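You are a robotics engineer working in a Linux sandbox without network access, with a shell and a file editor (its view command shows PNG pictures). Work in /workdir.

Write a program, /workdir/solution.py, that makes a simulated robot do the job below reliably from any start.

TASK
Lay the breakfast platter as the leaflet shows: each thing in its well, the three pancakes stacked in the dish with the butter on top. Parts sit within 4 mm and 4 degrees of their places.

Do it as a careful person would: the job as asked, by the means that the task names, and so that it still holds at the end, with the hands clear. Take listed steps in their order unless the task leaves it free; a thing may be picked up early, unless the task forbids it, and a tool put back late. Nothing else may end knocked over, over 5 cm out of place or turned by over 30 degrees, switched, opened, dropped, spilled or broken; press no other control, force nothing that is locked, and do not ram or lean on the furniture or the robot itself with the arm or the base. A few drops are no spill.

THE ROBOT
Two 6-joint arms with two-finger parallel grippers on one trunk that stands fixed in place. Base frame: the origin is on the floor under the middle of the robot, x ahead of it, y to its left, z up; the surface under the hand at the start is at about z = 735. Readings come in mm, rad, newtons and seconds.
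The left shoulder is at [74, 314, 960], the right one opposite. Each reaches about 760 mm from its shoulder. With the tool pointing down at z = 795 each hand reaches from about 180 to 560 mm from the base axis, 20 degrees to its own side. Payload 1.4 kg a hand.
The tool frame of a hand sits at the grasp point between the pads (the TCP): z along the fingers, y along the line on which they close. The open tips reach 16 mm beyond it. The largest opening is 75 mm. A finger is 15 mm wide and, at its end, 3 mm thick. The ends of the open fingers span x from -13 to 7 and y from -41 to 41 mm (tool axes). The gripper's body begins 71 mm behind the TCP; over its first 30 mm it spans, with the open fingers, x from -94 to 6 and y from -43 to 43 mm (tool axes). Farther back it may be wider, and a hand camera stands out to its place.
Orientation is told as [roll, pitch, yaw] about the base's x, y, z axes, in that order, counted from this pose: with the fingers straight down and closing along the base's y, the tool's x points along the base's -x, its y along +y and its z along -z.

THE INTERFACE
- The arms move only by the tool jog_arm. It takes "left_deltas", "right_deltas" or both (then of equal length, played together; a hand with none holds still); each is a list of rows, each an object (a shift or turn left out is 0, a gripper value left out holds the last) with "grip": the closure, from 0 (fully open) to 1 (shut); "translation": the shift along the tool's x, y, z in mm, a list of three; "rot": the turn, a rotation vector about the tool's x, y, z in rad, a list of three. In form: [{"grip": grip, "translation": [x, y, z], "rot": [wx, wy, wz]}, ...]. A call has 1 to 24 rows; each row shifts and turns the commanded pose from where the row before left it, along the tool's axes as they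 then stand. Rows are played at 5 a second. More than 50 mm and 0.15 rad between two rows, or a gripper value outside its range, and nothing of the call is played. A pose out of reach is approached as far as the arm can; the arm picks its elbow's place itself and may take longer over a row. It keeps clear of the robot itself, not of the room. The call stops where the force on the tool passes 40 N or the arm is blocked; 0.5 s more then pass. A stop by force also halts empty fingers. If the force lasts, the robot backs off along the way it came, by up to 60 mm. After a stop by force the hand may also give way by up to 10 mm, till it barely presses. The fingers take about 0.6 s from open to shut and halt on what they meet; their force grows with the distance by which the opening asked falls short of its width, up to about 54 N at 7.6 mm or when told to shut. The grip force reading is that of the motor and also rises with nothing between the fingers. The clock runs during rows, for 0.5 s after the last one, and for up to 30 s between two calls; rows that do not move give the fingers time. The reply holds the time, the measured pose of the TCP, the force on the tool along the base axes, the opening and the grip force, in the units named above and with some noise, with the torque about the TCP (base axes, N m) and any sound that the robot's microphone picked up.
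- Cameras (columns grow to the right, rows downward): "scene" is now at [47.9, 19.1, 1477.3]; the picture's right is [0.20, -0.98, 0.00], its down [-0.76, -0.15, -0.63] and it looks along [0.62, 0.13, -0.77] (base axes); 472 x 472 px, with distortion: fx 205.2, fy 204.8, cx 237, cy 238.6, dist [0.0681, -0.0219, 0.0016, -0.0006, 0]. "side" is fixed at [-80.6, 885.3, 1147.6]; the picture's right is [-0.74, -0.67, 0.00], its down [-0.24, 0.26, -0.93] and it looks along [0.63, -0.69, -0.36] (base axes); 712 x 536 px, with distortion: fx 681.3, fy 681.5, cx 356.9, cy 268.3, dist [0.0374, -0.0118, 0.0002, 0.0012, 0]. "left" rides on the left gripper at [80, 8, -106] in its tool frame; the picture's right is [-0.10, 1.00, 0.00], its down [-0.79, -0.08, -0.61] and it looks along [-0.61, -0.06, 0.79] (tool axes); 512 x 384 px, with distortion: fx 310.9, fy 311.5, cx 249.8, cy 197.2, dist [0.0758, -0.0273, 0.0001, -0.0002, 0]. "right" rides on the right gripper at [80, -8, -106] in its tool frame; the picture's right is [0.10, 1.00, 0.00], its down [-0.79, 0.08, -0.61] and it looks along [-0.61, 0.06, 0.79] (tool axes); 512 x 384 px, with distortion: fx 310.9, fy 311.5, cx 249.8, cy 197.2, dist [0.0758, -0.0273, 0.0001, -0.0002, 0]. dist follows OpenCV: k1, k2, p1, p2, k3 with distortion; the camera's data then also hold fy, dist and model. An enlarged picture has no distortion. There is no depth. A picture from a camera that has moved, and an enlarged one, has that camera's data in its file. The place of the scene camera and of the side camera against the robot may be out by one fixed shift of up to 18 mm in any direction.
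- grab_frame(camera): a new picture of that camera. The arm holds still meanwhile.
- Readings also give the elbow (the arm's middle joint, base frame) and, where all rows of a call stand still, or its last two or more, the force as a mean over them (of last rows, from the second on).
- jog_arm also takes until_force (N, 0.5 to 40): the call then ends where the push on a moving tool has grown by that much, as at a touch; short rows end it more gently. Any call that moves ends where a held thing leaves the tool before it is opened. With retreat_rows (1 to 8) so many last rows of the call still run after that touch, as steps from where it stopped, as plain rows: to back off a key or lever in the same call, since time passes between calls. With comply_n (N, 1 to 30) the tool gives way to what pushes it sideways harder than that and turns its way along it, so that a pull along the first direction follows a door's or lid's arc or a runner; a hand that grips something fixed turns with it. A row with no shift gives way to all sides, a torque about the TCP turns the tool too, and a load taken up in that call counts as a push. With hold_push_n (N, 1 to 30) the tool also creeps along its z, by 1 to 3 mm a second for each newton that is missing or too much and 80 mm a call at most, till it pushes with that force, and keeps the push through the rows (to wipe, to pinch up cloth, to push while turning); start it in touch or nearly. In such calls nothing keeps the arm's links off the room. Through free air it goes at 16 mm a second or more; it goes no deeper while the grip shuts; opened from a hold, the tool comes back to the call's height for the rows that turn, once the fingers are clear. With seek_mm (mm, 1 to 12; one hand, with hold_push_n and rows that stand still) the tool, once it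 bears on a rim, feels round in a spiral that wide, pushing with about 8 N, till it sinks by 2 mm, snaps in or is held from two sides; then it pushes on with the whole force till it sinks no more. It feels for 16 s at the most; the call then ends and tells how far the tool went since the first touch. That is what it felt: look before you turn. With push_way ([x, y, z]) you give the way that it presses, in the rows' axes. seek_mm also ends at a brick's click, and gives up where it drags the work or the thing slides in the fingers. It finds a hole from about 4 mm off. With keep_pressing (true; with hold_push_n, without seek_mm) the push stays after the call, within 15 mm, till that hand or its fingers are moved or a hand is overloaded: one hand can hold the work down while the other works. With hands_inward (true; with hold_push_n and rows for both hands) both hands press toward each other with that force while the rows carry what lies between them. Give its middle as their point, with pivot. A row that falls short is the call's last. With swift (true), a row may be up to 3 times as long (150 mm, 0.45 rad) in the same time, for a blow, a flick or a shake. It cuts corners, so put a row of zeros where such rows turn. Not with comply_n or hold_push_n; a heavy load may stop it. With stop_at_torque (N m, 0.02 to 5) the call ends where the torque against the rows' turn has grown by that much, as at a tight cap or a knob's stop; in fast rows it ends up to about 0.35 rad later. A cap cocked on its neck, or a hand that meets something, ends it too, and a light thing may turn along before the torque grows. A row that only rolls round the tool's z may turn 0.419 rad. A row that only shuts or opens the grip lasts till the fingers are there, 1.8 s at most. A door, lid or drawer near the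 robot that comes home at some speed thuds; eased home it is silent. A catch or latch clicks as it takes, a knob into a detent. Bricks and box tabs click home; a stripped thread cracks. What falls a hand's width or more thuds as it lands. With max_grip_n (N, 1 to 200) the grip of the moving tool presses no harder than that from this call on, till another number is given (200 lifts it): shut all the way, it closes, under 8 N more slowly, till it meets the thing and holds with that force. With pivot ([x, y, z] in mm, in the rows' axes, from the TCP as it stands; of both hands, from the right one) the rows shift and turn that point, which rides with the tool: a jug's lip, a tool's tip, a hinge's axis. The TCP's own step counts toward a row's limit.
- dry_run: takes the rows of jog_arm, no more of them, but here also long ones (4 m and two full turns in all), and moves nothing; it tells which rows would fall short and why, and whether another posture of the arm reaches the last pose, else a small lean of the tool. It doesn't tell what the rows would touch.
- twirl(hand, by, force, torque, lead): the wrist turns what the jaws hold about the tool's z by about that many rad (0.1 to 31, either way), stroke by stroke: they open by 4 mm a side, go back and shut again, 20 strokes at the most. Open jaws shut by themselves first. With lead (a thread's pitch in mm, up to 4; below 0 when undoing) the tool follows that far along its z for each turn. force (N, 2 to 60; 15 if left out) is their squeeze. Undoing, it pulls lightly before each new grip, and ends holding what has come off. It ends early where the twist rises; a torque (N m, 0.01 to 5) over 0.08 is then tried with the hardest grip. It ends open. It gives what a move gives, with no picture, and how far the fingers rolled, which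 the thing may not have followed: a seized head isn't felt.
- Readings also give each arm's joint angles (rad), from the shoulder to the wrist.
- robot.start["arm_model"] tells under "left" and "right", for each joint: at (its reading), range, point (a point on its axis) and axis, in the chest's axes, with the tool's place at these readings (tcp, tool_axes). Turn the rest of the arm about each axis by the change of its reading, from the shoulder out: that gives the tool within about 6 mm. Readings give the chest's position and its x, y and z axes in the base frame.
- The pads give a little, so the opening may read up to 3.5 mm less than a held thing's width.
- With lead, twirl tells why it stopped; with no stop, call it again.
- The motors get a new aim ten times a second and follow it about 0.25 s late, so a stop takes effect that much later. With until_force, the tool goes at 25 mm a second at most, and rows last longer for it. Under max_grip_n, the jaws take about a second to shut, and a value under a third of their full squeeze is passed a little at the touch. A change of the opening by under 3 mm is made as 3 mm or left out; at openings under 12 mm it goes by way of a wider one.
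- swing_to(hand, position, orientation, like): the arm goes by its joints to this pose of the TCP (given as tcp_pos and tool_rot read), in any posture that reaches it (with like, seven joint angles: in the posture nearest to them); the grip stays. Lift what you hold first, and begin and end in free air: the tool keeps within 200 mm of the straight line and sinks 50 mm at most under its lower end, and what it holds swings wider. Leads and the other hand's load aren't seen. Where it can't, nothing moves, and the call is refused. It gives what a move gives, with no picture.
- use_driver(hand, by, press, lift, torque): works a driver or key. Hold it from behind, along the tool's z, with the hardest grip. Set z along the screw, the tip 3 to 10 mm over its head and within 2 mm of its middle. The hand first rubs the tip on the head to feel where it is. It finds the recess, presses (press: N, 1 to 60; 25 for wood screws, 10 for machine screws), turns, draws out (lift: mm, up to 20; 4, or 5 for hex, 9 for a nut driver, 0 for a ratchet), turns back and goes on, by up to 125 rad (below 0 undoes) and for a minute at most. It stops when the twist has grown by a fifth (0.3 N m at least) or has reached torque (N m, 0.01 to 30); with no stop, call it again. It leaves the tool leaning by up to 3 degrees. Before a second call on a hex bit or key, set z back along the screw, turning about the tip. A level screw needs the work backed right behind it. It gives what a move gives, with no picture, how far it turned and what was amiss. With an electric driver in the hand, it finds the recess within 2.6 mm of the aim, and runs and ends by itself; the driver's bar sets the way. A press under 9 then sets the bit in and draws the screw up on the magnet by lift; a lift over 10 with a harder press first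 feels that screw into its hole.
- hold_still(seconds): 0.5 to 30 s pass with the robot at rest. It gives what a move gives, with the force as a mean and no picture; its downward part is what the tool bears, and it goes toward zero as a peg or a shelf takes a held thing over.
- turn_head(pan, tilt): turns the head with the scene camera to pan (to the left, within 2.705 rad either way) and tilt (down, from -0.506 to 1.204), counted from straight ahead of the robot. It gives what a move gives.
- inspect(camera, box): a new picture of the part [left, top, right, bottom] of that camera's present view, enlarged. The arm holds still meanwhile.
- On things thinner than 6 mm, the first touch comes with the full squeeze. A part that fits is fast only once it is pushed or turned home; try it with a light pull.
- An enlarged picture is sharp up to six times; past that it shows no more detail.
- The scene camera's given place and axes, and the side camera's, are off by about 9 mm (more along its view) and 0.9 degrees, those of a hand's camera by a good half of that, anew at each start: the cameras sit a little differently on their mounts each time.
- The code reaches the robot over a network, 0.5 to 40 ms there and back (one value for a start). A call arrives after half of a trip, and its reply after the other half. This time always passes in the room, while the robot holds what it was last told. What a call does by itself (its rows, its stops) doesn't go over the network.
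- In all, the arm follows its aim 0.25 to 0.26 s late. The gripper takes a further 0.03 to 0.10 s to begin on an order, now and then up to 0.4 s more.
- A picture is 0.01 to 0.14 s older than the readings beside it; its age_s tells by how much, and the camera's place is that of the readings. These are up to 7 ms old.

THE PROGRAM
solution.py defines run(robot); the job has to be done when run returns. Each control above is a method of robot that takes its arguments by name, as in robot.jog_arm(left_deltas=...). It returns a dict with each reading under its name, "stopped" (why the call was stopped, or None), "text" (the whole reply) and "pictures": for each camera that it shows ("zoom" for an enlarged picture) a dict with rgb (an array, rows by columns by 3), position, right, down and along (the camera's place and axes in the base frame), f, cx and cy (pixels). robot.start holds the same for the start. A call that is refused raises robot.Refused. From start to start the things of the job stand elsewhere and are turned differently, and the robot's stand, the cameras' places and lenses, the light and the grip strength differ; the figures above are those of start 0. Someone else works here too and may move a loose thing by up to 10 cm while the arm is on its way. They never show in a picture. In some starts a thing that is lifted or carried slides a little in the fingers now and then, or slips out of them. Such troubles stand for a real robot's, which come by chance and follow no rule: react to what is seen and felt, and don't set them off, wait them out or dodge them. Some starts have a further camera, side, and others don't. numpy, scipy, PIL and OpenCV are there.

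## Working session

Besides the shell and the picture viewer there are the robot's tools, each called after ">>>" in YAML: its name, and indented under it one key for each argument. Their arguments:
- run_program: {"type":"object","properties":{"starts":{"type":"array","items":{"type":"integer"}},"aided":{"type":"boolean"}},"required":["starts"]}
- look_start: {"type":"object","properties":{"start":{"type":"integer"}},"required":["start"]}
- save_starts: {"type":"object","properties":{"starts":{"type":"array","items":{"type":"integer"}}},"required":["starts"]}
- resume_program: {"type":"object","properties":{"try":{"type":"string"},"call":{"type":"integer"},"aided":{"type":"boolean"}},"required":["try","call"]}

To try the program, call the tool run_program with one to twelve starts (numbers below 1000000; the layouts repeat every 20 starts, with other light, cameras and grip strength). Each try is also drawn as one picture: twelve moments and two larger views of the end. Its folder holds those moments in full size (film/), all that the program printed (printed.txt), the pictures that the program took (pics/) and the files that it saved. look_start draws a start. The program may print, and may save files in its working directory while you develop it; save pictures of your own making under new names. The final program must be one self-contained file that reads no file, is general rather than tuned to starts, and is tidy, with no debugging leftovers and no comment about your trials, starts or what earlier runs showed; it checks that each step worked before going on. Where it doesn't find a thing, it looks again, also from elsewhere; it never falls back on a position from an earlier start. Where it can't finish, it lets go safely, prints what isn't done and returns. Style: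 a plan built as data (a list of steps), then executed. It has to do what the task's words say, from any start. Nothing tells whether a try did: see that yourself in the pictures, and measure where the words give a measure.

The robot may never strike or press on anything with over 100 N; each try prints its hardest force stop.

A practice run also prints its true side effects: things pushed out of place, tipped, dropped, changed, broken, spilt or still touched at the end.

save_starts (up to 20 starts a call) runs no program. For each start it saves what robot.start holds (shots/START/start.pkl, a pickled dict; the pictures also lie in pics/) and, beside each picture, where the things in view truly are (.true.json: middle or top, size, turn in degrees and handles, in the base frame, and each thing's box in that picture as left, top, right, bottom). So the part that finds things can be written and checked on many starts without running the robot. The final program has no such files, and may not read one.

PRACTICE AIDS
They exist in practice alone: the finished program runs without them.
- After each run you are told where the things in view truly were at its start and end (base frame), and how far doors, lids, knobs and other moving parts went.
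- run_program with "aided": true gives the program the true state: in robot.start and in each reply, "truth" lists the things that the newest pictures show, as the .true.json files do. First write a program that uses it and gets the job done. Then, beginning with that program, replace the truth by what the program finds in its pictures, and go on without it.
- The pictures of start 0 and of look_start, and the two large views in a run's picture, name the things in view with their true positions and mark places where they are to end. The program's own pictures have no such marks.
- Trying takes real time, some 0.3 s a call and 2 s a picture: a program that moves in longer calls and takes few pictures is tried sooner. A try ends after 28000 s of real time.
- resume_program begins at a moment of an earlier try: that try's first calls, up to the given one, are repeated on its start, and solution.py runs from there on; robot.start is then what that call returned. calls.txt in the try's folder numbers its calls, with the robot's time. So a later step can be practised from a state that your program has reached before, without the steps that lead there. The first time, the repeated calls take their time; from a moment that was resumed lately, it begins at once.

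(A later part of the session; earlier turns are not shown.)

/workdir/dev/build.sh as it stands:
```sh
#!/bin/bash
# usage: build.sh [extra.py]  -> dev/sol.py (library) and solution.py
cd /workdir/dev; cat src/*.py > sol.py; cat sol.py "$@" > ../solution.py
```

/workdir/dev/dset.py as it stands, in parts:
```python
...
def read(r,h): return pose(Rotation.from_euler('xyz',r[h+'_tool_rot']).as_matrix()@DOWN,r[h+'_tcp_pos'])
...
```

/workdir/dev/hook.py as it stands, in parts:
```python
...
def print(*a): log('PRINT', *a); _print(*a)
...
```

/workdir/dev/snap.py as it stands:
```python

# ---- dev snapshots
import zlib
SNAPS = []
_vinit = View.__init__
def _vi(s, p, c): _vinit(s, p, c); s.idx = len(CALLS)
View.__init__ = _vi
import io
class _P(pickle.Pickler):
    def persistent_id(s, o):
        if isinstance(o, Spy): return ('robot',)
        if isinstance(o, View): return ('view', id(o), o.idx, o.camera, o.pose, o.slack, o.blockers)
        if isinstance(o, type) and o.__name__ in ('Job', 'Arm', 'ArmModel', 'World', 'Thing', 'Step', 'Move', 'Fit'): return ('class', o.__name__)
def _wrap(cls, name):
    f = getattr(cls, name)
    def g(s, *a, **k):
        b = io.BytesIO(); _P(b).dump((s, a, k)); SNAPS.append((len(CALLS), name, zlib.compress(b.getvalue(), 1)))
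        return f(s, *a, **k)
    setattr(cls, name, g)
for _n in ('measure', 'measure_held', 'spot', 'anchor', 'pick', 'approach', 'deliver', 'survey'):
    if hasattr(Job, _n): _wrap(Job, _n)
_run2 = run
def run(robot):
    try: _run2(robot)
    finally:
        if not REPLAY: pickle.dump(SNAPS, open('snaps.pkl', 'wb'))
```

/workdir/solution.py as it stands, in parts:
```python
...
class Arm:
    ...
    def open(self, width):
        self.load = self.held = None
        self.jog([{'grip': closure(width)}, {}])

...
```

```bash
cd /workdir/dev && timeout 500 python smoke.py 2>&1 | tail -15
```

```text
measure dish p[351.8  11.4 775.8] z[0.09 0.22 0.97] g0.29 m[0.29] s[0.99] c0.13
missing dish p[351.6   3.  770.9] z[0.16 0.21 0.96] g0.28 m[0.28] s[1.] c0.12
Traceback (most recent call last):
  File "/workdir/dev/smoke.py", line 43, in <module>
    job.put(move,job.steps[0],thing.pose,job.pick(thing,move)); print(time.time()-t,job.robot.n,job.error(job.steps[0]))
    ~~~~~~~^^^^^^^^^^^^^^^^^^^^^^^^^^^^^^^^^^^^^^^^^^^^^^^^^^^
  File "/workdir/dev/sol.py", line 2190, in put
    self.study(thing)
    ~~~~~~~~~~^^^^^^^
  File "/workdir/dev/sol.py", line 1989, in study
    self.measure(thing, self.look_at(thing.pose[:3, 3], 140 + 2 * max(thing.shape.radius / 1.5, 25), thing, thing.views))
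    ~~~~~~~~~~~~^^^^^^^^^^^^^^^^^^^^^^^^^^^^^^^^^^^^^^^^^^^^^^^^^^^^^^^^^^^^^^^^^^^^^^^^^^^^^^^^^^^^^^^^^^^^^^^^^^^^^^^^^
  File "/workdir/dev/sol.py", line 1981, in measure
    raise Trouble(f'the {thing.kind} is not where it was')
sol.Trouble: the dish is not where it was
```

```bash
cd /workdir/dev && wc -l src/*.py && cat src/l_job.py
```

```text
   109 src/a_geometry.py
    77 src/b_shapes.py
    68 src/c_parts.py
   201 src/d_vision.py
    99 src/e_platter.py
   117 src/f_kinematics.py
   465 src/g_world.py
   115 src/h_hand.py
   229 src/i_planner.py
   227 src/j_arm.py
    39 src/k_plan.py
   567 src/l_job.py
  2313 total


# ---------------------------------------------------------------- doing the job

HEAD_TILT = 1.05
SEARCH_ORDER = ('dish', 'cup', 'napkin', 'pot', 'lid', 'egg cup', 'pancake', 'butter', 'spoon', 'fork', 'cruet', 'egg')
ROUNDS, TRIES = 3, 10
MOST_LEEWAY = 3.7       # mm and degrees
# Where to try for a close fit, in mm along and across the fingers' pads; there is a new look before each round.
PECKS = ([(0, 0), (0, 0)], [(0, 0), (1.5, 0), (-1.5, 0)], [(0, 0), (0, 1.5), (0, -1.5)], [(2, 2), (-2, -2), (-2, 2), (2, -2), (0, 0)])
PADS = np.array([0, 0, 8.])


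def log(*a): pass


class Job:
    def __init__(self, robot):
        self.robot, self.world, self.head = robot, None, np.eye(4)
        self.arms = {hand: Arm(robot, hand) for hand in SIDES}
        self.models = {hand: arm.model for hand, arm in self.arms.items()}
        self.steps = [replace(step) for step in PLAN]

    # -- getting ready

    def park(self, arm):
        if not arm.parked:
            side = SIDES[arm.hand]
            T = arm.model.base() @ pose(rot_z(.9 * side) @ DOWN, (220, 540 * side, 980))
            if self.world is None:
                arm.follow([crossing(arm.model, arm.tool, T, False)])
            else:
                arm.travel(T, Room(self.world), margin=25)
            arm.parked = True

    def use(self, hand):
        """Hand out an arm, with the other one out of its way."""
        self.park(next(arm for arm in self.arms.values() if arm.hand != hand))
        return self.arms[hand]

    def overview(self):
        """The whole table in one sharp picture from the head."""
        for arm in self.arms.values():
            self.park(arm)
        lens = self.robot.start['pictures']['scene']
        size = int(.62 * lens['f'])
        corners = [(int(lens['cx'] + i * (size - 4)), int(lens['cy'] + .42 * lens['f'] - j * (size - 4)))
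                   for j in (1, 1.6) for i in (-1.5, -.5, .5)]
        view = mosaic([View(self.robot.inspect(camera='scene', box=[u, v, u + size, v + size])['pictures']['zoom'], 'scene')
                       for u, v in corners])
        view.pose, view.slack = self.head @ view.told, 1.5
        return view

    def prepare(self):
        self.robot.turn_head(pan=0., tilt=HEAD_TILT)
        for _ in range(3):
            view = self.overview()
            fit = fit_platter(view, search_platter(view, pose(p=(430, 0, PLATTER_TOP)), 200, 15 * DEG), (6, 4, 3, 2, 1.5, 1, 1))
            if fit.match[0] > .7:
                break
        else:
            raise Trouble('the platter is not to be seen')
        centre = view.on_plane(view.project(fit.pose[:3, 3]), PLATTER_TOP)
        self.world = world = World(pose(rot_z(heading(fit.pose)), centre))
        self.head = world.platter @ inverse(fit.pose)
        view.pose = self.head @ view.told
        world.slab.pose = shifted(world.slab.pose, view.pose[:3, 3] - view.told[:3, 3])
        world.wood['scene'] = wood_tone(view, world.platter)
        world.find_boards(view)
        world.find_leaflet(view)
        world.things = sorted((Thing(step.kind) for step in self.steps), key=lambda thing: SEARCH_ORDER.index(thing.kind))
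        for thing in world.things:
            self.spot(thing, view)
        world.find_clutter(view)
        for hand in SIDES:
            self.calibrate(self.use(hand))
        world.slab.pose = pose(p=SLAB_CENTRE + np.mean([model.values[0, :3] for model in self.models.values()], 0))
        for thing in world.things:
            if thing.pose is None:
                with suppress(Trouble):
                    self.find(thing)

    def calibrate(self, arm, count=10):
        """Learn the arm's errors from pictures of the platter, taken in postures as unlike as can be."""
        world, room = self.world, Room(self.world)
        spots = apply(world.platter, np.array([(0., 0, 0), (-40, 90, 0), (-40, -90, 0), (40, 90, 0), (40, -90, 0)]))
        options = [viewpoints(arm.model, room, spot, 265, tilts((0, 1), (18, 6), (36, 10)), 45) for spot in spots]
        T, q, cost = (np.concatenate(column) for column in zip(*options))
        q, novelty, waiting, tones = q * (2, 1.5, 1, 1, 1.5, .7), 2 - cost + T[:, 2, 2] * -.1, [], []
        for _ in range(count + 6):
            chosen = novelty.argmax()
            novelty = np.minimum(novelty, np.linalg.norm(q - q[chosen], axis=1) - .3 * cost)
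            novelty[chosen] = -np.inf
            arm.travel(T[chosen], room, FULL_OPENING, 45)
            waiting.append((arm.look(), arm.joints, arm.aim - arm.joints))
            for sighting in waiting[::-1]:
                view, joints, drive = sighting
                view.pose = arm.model.tool(joints, drive) @ arm.model.mount()
                view.blockers = []
                fit = fit_platter(view, search_platter(view, world.platter, 60, 9 * DEG), (8, 6, 5, 4, 3, 2, 1.5, 1, .7))
                if fit.match[0] < .75 or fit.sight[0] < .2:
                    break
                waiting.pop()
                tones.append(wood_tone(view, fit.pose))
                log('cal', arm.hand, fit.pose[:3, 3] - world.platter[:3, 3])
                lever = np.eye(6)
                lever[:3, 3:] = np.cross(np.eye(3), view.pose[:3, 3] - fit.pose[:3, 3])
                arm.model.learn(joints, drive, world.platter @ inverse(fit.pose) @ view.pose, lever.T @ fit.information @ lever)
            if len(tones) >= count:
                break
        if len(tones) < 5:
            raise Trouble(f'the {arm.hand} camera does not make out the platter')
        world.wood[arm.hand] = np.median(tones, 0)

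    # -- finding and measuring

    def spot(self, thing, view):
        """Search a picture for a lost thing."""
        world = self.world
        world.mark_wells(view)
        fit = world.search(thing, view)
        if fit is not None and fit.grade > .3:
            fit = world.refine(thing, fit.pose, [view])
        log('spot', thing.kind, fit)
        far = view.camera == 'scene'
        if fit is not None and fit.grade > (FOUND if far else LEAST_GRADE.get(thing.kind, FOUND)):
            view.slack = 2.
            thing.pose, thing.views = fit.pose, [view]
            thing.mirages += [fit.pose[:3, 3]] * far

    def survey(self):
        """See from the head whether all is where it is thought to be; look closer at what is not, and search for what is lost."""
        world, view = self.world, self.overview()
        fit = self.platter_in(view)
        if fit is not None:
            self.follow_platter(fit.pose)
            view.pose = world.platter @ inverse(fit.pose) @ view.pose
        world.mark_wells(view)
        steady = []
        for thing in sorted(world.others(), key=lambda thing: -thing.pose[2, 3]):
            before = thing.pose
            if not any(other in steady for other in world.upon(thing)) and not world.confirms(thing, view):
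                with suppress(Trouble):
                    thing.views = []
                    self.study(thing)
            if thing.pose is not None and np.linalg.norm((thing.pose - before)[:3, 3]) < 3:
                steady.append(thing)
        for thing in world.things:
            if thing.pose is None:
                self.spot(thing, view)

    def find(self, thing):
        """Look for a lost thing from the head, then with the hands' cameras, nearest to where it last was first."""
        self.survey()
        x, y = self.world.platter[:2, 3]
        spots = [np.array([max(x + dx, 200), y + dy, BOARD_TOP]) for dx in (-170, 10, 170) for dy in range(-450, 451, 180)]
        origin = np.array([0, y + 400 * (1 if thing.kind in LEFT_KINDS else -1), 0]) if thing.last_seen is None else thing.last_seen
        for spot in sorted(spots + [origin] * (thing.last_seen is not None), key=lambda spot: np.linalg.norm((spot - origin)[:2])):
            if thing.pose is None:
                with suppress(Trouble):
                    self.spot(thing, self.look_at(np.r_[spot[:2], BOARD_TOP], 300))
        if thing.pose is None:
            thing.mirages = []
            raise Hopeless(f'the {thing.kind} is nowhere to be seen')

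    def look_at(self, point, distance, thing=None, unlike=()):
        """A hand's picture of a point or a thing: from above, or from a direction unlike those of some earlier pictures."""
        world, room, best = self.world, Room(self.world), (np.inf,)
        leans = np.array(tilts((0, 1), (15, 6), (30, 10), (45, 12), (58, 14)))
        ways = leans[:, :, 2]
        costs = 3 * (np.max([(ways @ unit(view.pose[:3, 3] - point)) ** 2 for view in unlike], 0) if unlike else 1 - ways[:, 2])
        if thing is not None:
            surface = apply(thing.pose, thing.shape.points[:60])
            costs += [-6 * unhidden(eye, surface, world.hiding(eye, point, thing.shape.radius, thing)).mean() for eye in point + distance * ways]
        for hand, arm in self.arms.items():
            T, _, cost = viewpoints(arm.model, room, point, distance, leans)
            cost += .6 * arm.parked + costs[(((T @ arm.model.mount())[:, :3, 3] - point) @ ways.T).argmax(1)]
            if len(cost) and cost.min() < best[0]:
                best = (cost.min(), hand, T[cost.argmin()])
        if not np.isfinite(best[0]):
            raise Trouble('no camera can get there')
        arm = self.use(best[1])
        arm.travel(best[2], room, FULL_OPENING)
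        view = arm.look()
        self.anchor(arm, view)
        return view

    def platter_in(self, view):
        """The fit of the platter in a picture; None if too little of it shows."""
        world, reaches = self.world, (5, 4, 3, 2, 1.5, 1, .7)
        hiding = view.blockers + [thing.triangles() for thing in world.others() if world.on_platter(thing.pose, 60)]
        if view.sees(apply(world.platter, PLATTER_EDGES[0]), hiding).sum() < 30:
            return None
        fit = fit_platter(view, world.platter, reaches, hiding, lambda T: pull_toward(T, world.platter, 2.5, .25 * DEG))
        if fit.match[0] > .55:
            return fit
        start = search_platter(view, world.platter, 110, 21 * DEG)
        other = fit_platter(view, start, reaches, view.blockers, lambda T: pull_toward(T, start, 3, .6 * DEG))
        log('platter?', fit.match, other.match, (other.pose - world.platter)[:3, 3])
        return other if other.match[0] > .7 else None

    def follow_platter(self, T):
        change = twist_between(self.world.platter, T, T[:3, 3])
        log('anchor', change[:3], change[3:] / DEG)
        if np.linalg.norm(change[:2]) > 5 or abs(change[5]) > 1.2 * DEG:
            self.world.move_platter(T)

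    def anchor(self, arm, view):
        """Where a hand's picture shows the platter, let that correct the hand's pose, or the platter's if it has moved."""
        fit = self.platter_in(view)
        if fit is not None:
            self.follow_platter(fit.pose)
            correction = self.world.platter @ inverse(fit.pose)
            arm.offset, view.pose = correction @ arm.offset, correction @ view.pose
            view.blockers = [apply(correction, triangles) for triangles in view.blockers]
            if arm.load is not None:
                arm.load.pose = arm.tool @ arm.held

    def measure(self, thing, view):
        """Bring a thing's pose up to date with a hand's picture of it."""
        world = self.world
        world.mark_wells(view)
        fit = world.locate(thing, view)
        if fit.sight[0] < .2:
            return
        views = thing.views[-2:] + [view]
        joint = world.refine(thing, fit.pose, views)
        if len(views) > 1 and (joint.match[-1] < fit.match[0] - .15 or min(joint.match) < .4):
            views = [view]
            joint = world.refine(thing, fit.pose, views)
        log('measure', thing, joint)
        if fit.grade < .4 or max(fit.grade, joint.grade) < LEAST_GRADE.get(thing.kind, FOUND):
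            log('missing', thing, fit)
            thing.lose()
            raise Trouble(f'the {thing.kind} is not where it was')
        view.slack = .5 if world.on_platter(joint.pose) else 1.5
        thing.pose, thing.views = joint.pose, views

    def study(self, thing):
        """Measure a thing from two sides; it takes three to tell which way an egg points."""
        for _ in range(3):
            if sum(view.camera != 'scene' for view in thing.views) < (3 if thing.kind == 'egg' else 2):
                self.measure(thing, self.look_at(thing.pose[:3, 3], 140 + 2 * max(thing.shape.radius / 1.5, 25), thing, thing.views))

    def measure_held(self, arm, view):
        """Measure how the load sits in the fingers."""
        world, thing, tool, expected = self.world, arm.load, arm.tool, arm.load.pose
        pads, axes = apply(tool, PADS), tool[:3, :3]
        shape = thing.shape.squeezed(arm.held[1, :3], min((arm.opening + 1) / 56, 1)) if thing.kind in SQUASH else thing.shape
        world.mark_wells(view)

        def fit_from(start, give):
            def prior(T):
                leeway = np.array([1.5 * give, .8, .8 * give, DEG, 2.5 * DEG * give, DEG])
                weights, lever = np.kron(np.eye(2), axes.T) / leeway[:, None], np.eye(6)
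                lever[:3, 3:] = np.cross(np.eye(3), T[:3, 3] - pads)
                return weights @ lever, weights @ twist_between(T, start, pads)
            return world.fit(thing, start, [view], (4, 3, 2, 1.5, 1, 1), prior, shape, fussy=.15)

        def between_pads(T):
            x, y, z = apply(inverse(tool) @ T, shape.points).T
            return ((np.abs(x) < 6) & (np.abs(y) > arm.opening / 2 - 1.5) & (np.abs(z) < 14)).any()

        def evidence(fit):
            uv = view.project(outline(shape, fit.pose, view, view.blockers, 400)[0])
            return fit.contrast * len(np.unique(uv // 6, axis=0)) ** .6 * fit.colour ** .3
        fit = fit_from(expected, .8)
        if fit.merit < 1.2:
            slips = [twisted(expected, np.r_[-z * UP, axes[:, 1] * a * DEG], pads) for z in range(0, 29, 5) for a in range(-24, 25, 12)]
            others = [fit_from(T, 2.) for T in slips if between_pads(T)]
            other = max((other for other in others if between_pads(other.pose)), key=evidence, default=fit)
            fit = other if evidence(other) > 1.22 * evidence(fit) else fit
        change = twist_between(expected, fit.pose, pads)
        log('held', thing, fit, change[:3] @ axes, change[3:] @ axes / DEG)
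        if fit.grade > .3:
            thing.pose, arm.held = fit.pose, inverse(tool) @ fit.pose

    # -- moving things

    def below(self, step):
        """The step whose thing this step's thing rests on, if any."""
        earlier = [other for other in self.steps[:self.steps.index(step)] if other.well == step.well]
        return earlier[-1] if earlier else None

    def place_of(self, step):
        return self.world.platter @ step.seat

    def goal(self, step):
        """Where to let go: what goes into or onto another thing follows that thing's small offset."""
        T, below = shifted(self.place_of(step), step.let_go * UP), self.below(step)
        if below is not None:
            share = .5 if step.well == 'dish' else 1.
            T = shifted(T, share * (below.thing.pose - self.place_of(below))[:3, 3] * (1, 1, 0))
        return T

    def error(self, step):
        """How far a step's thing is from its place: a shift in mm and a turn in degrees."""
        T, place = step.thing.pose, self.place_of(step)
        if step.kind in ('napkin', 'pancake'):
            angle = np.arccos(min(abs(T[:3, 2] @ place[:3, 2]), 1))
        else:
            angle = angle_between(T, place @ symmetries(step.kind, 360)).min()
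        return (T - place)[:3, 3], angle / DEG

    def done(self, step):
        if step.thing is None or step.thing.pose is None:
            return False
        shift, angle = self.error(step)
        return max(np.linalg.norm(shift), angle) < step.leeway

    def hover(self, arm, T, room, least, opening):
        """A pose above T at which the hand is clear of everything."""
        for height in range(least, 200, 10):
            above = within_reach(arm.model, shifted(T, height * way_out(T)))
            if room.hand_gap(arm.hand, posture(arm.model, above)[0], above, opening, 6) > 10:
                break
        return above

    def approach(self, thing, step):
        """Plan a move, and look at its thing from over the grasp until the plan stands; None if no move is needed after all."""
        world, ready = self.world, None
        for _ in range(5):
            if thing.kind == 'egg':
                self.study(thing)
            if thing is step.thing and self.done(step):
                return None
            move = plan_move(world, self.models, thing, self.goal(step) if thing is step.thing else None, ready)
            arm, T = self.use(move.hand), thing.pose @ move.grasp
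            if ready and ready[0] == move.hand and arm.near(T, .3, 30):
                return move
            room = Room(world)
            arm.travel(self.hover(arm, T, room, 55, FULL_OPENING), room, FULL_OPENING)
            view, ready = arm.look(), (move.hand, arm.tool)
            if world.on_platter(thing.pose):
                self.anchor(arm, view)
            self.measure(thing, view)
        raise Trouble(f'no steady view of the {thing.kind}')

    def pick(self, thing, move):
        """Close the fingers on a thing and lift it; return the tool's pose at the grasp."""
        world, arm, T = self.world, self.arms[move.hand], thing.pose @ move.grasp
        room, q = Room(world, thing), posture(arm.model, T)[0]
        choices = [(min(move.width + spare, FULL_OPENING), margin) for spare, margin in ((22, 6), (18, 3), (13, 2), (9, 2))]
        opening = next((width for width, margin in choices if room.hand_gap(arm.hand, q, T, width, margin) > .8), move.width + 7)
        world.failures.append((arm.hand, T))
        above = self.hover(arm, T, Room(world), 20, opening)
        arm.go_straight(above, closure(opening))
        arm.settle(above, PADS, within(1.5, 5, 2.5), 3)
        arm.go_straight(shifted(T, 2 * way_out(T)))
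        miss = arm.settle(T, PADS, within(1, 1, 1.5), 10)
        if np.linalg.norm(miss) > 5:
            raise Trouble(f'the fingers did not get down around the {thing.kind}')
        arm.shut(GRASPS[thing.kind].force)
        log('pick', thing.kind, move.hand, move.cost, move.final, 'tilt', np.arccos(-T[2, 2]) / DEG, 'open', opening, 'miss', miss, 'opening', arm.opening, arm.reply[arm.hand + '_finger_force'])
        thing.views, thing.mirages = [], []
        if not -SQUASH.get(thing.kind, min(5.5, .65 * move.width)) < arm.opening - move.width < 6:
            raise Trouble(f'the fingers did not close on the {thing.kind} as expected')
        off, T = inverse(arm.tool) @ T, arm.tool
        arm.load, arm.held = thing, pose(rot_y(turn_of(off)[1]), off[:3, 3] * (1, 0, 1)) @ move.held
        arm.rise(25)
        world.failures.pop()
        return T

    def release_pose(self, arm, target, room, steady):
        """The tool's pose that brings the load to a target, or to just above it.

        The load is turned as suits the arm best, and if `steady`, as little as may be.
        """
        T = target @ symmetries(arm.load.kind, 72) @ inverse(arm.held)
        T = np.concatenate([shifted(T, lift * UP) for lift in (0, 1.5, 3, 5)])
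        cost = strain(arm.model, T, arm.opening, room) + 1.5 * (T[:, 2, 3] - T[0, 2, 3])
        cost += steady * np.minimum(4 * angle_between(arm.tool, T), 2)
        if not np.isfinite(cost).any():
            raise Trouble(f'the {arm.load.kind} cannot be put there the way it is held')
        return T[cost.argmin()]

    def deliver(self, arm, target, step=None):
        """Carry the load to a resting place or to a step's goal, measure how it hangs over that, and set it down."""
        looks, rounds = 0, list(PECKS)
        for _ in range(6 + 2 * len(PECKS)):
            room = Room(self.world, arm.load)
            T = self.release_pose(arm, self.goal(step) if step else target, room, looks > 0)
            depth = max(step.sinks - (T @ arm.held - self.place_of(step))[2, 3], 0) if step else 0
            if not (looks and arm.near(T, .2, 20)):
                arm.travel(shifted(T, 32 * UP), room)
                looks = 1
            elif looks == 1 and step:
                arm.go_straight(shifted(T, (depth + 7) * UP))
                looks = 2
            elif self.lower(arm, T, depth, rounds.pop(0)) or not rounds:
                return
            else:
                arm.go_straight(shifted(T, (depth + 9) * UP))
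            view = arm.look()
            self.anchor(arm, view)
            self.measure_held(arm, view)
        raise Trouble(f'the {arm.load.kind} does not stay put in the fingers')

    def lower(self, arm, T, depth, pecks):
        """Lower the load until the tool is at T, which takes it `depth` mm into a close fit; tell whether it got past the rim."""
        load = apply(T @ arm.held, arm.load.shape.vertices)
        foot = apply(inverse(T), np.r_[(T @ arm.held)[:2, 3], load[:, 2].min()])
        across = unit(T[:3, 1] * (1, 1, 0))
        leeway = within(.6, 1, .8 if arm.load.shape.radius > 60 else 1.5)
        self.world.failures.append((arm.hand, T))
        if arm.miss(T, foot)[2] < -depth - 14:
            arm.go_straight(shifted(T, (depth + 6) * UP))
        for x, y in pecks:
            aim = shifted(T, x * np.cross(across, UP) + y * across)
            miss = arm.settle(shifted(aim, max(depth - 1, 0) * UP), foot, leeway, 16, hover=(3, 9))
            if np.linalg.norm(miss) > 4:
                raise Trouble(f'the {arm.load.kind} does not get over its place')
            log('above', miss)
            miss = arm.set_down(aim, foot)
            log('down', miss, depth)
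            home = miss[2] > -.6 * depth or depth < 3
            if home:
                break
        self.world.failures.pop()
        return home

    def put(self, move, step, origin, grasp):
        """Set the load down as planned; failing that, back where it came from. Then let go and see where it is."""
        arm, thing = self.arms[move.hand], self.arms[move.hand].load
        for target, goal_of in ((move.target, step if move.final else None), (origin, None)):
            try:
                self.deliver(arm, target, goal_of)
                break
            except Trouble as trouble:
                if arm.load is None:
                    raise
                print(f'{step.kind}: {trouble}')
                self.world.failures.append((arm.hand, grasp))
                arm.rise(20)
        else:
            arm.travel(shifted(grasp, 25 * UP), Room(self.world, thing))
            arm.go_straight(grasp)
        self.let_go(arm)
        view = arm.look()
        self.anchor(arm, view)
        self.measure(thing, view)
        if move.final:
            step.leeway = min(step.leeway + .3, MOST_LEEWAY)
            self.study(thing)

    def let_go(self, arm):
        """Open the fingers as far as there is room, and take the hand up and away."""
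        thing, T, width = arm.load, arm.tool, max(arm.opening, GRASPS[arm.load.kind].width.min())
        thing.pose, room = T @ arm.held, Room(self.world, thing)
        spare = next((spare for spare in (16, 12, 8) if room.hand_gap(arm.hand, arm.q, shifted(T, 2 * UP), width + spare, 2) > .8), 6)
        arm.open(max(width + spare, 13))
        log('opened', spare, (arm.tool - T)[:3, 3])
        arm.go_straight(self.hover(arm, T, Room(self.world), 70 if thing.shape.radius > 60 else 55, FULL_OPENING))
        arm.open(FULL_OPENING)

    def in_the_way(self, step):
        """The topmost thing, if any, that lies on this step's thing or on its place."""
        supports = [other.thing for other in self.steps[:self.steps.index(step)] if other.well == step.well]
        thing, found = step.thing, []
        for T, level in ((thing.pose, thing.pose[2, 3]), (self.place_of(step), 0)):
            covered = np.zeros(GRID.shape[0] * GRID.shape[1], bool)
            covered[cells(apply(T, thing.shape.points))] = True
            found += [other for other in self.world.others(thing) if other not in supports
                      and other.pose[2, 3] > level and covered[cells(other.points())].sum() > 120]
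        return max(found, key=lambda other: other.pose[2, 3], default=None)

    def neighbour(self, thing):
        """The nearest thing, if any, that may keep the hand from a thing and is not in its place yet."""
        placed = [step.thing for step in self.steps if self.done(step)]
        distances = {other: np.linalg.norm((other.pose - thing.pose)[:2, 3]) - other.shape.radius
                     for other in self.world.others(thing) if other not in placed}
        return min((other for other in distances if distances[other] < 100), key=distances.get, default=None)

    def assign(self, step):
        """Give a step the nearest thing of its kind that no earlier step has."""
        taken, place = [other.thing for other in self.steps[:self.steps.index(step)]], self.place_of(step)
        free = [thing for thing in self.world.things if thing.kind == step.kind and thing not in taken]
        step.thing = min(free, key=lambda thing: np.inf if thing.pose is None else np.linalg.norm((thing.pose - place)[:3, 3]))
        step.thing.seat = step.seat

    def carry_out(self, step):
        """Work on a step until its thing is measured to be in its place."""
        below, dead_ends, crowded = self.below(step), 0, False
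        for _ in range(TRIES):
            self.assign(step)
            if self.done(step):
                step.leeway = MOST_LEEWAY
                return
            if dead_ends > 3 or (below is not None and not self.done(below)):
                return
            thing = step.thing
            try:
                if thing.pose is None:
                    self.find(thing)
                    continue
                thing, crowded = self.in_the_way(step) or (crowded and self.neighbour(thing)) or thing, False
                move = self.approach(thing, step)
                if move is not None:
                    origin = thing.pose
                    self.put(move, step, origin, self.pick(thing, move))
                log('error', step.kind, *self.error(step))
            except Trouble as trouble:
                print(f'{step.kind}: {trouble}')
                self.recover()
                if isinstance(trouble, Hopeless):
                    dead_ends, crowded = dead_ends + 1, dead_ends > 0
                    step.leeway = MOST_LEEWAY
                    self.look_again(thing)

    def look_again(self, thing):
        """Measure a thing and what is around it afresh."""
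        thing.views = []
        with suppress(Trouble):
            if thing.pose is not None:
                self.study(thing)
                self.survey()

    def recover(self):
        """Free the hands and bring them into open air; a load is first lowered onto what is under it."""
        for arm in self.arms.values():
            if not arm.parked:
                with suppress(Trouble):
                    if arm.load is not None:
                        thing, bottom = arm.load, apply(arm.tool @ arm.held, arm.load.shape.points)
                        arm.go_straight(shifted(arm.tool, -max(Room(self.world, thing).gap(bottom, 0), 0) * UP))
                        thing.pose = arm.tool @ arm.held
                with suppress(Trouble):
                    arm.open(min(arm.opening + 14, FULL_OPENING))
                    arm.rise(60)

    def lay(self):
        """Go through the plan, and again if a look at the whole shows that something is amiss."""
        for _ in range(ROUNDS):
            for step in self.steps:
                self.carry_out(step)
            with suppress(Trouble):
                self.survey()
            if all(self.done(step) for step in self.steps):
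                break

    def finish(self):
        self.recover()
        for arm in self.arms.values():
            with suppress(Trouble):
                self.park(arm)
        undone = [step.kind for step in self.steps if not self.done(step)]
        print('Not in its place: ' + ', '.join(undone) if undone else 'The platter is laid.')


SQUASH = {'pancake': 12}      # how far soft food gives between the pads
LEFT_KINDS = ('dish', 'pancake', 'butter', 'egg cup', 'egg')


def symmetries(kind, steps):
    """Turns about a thing's own axis that make no difference to the job."""
    count = len(GRASPS[kind].poses)
    return pose(rot_z(around(steps if count > 4 else count)))


def run(robot):
    job = Job(robot)
    try:
        job.prepare()
        job.lay()
    except (Trouble, robot.Refused) as trouble:
        print(f'Giving up: {trouble}')
    job.finish()
```

```bash
cd /workdir && bash dev/build.sh hook.py snap.py && python -c "import ast;ast.parse(open('solution.py').read());print('ok')" && cp -r dev/src /tmp/src025
```

```text
ok
```

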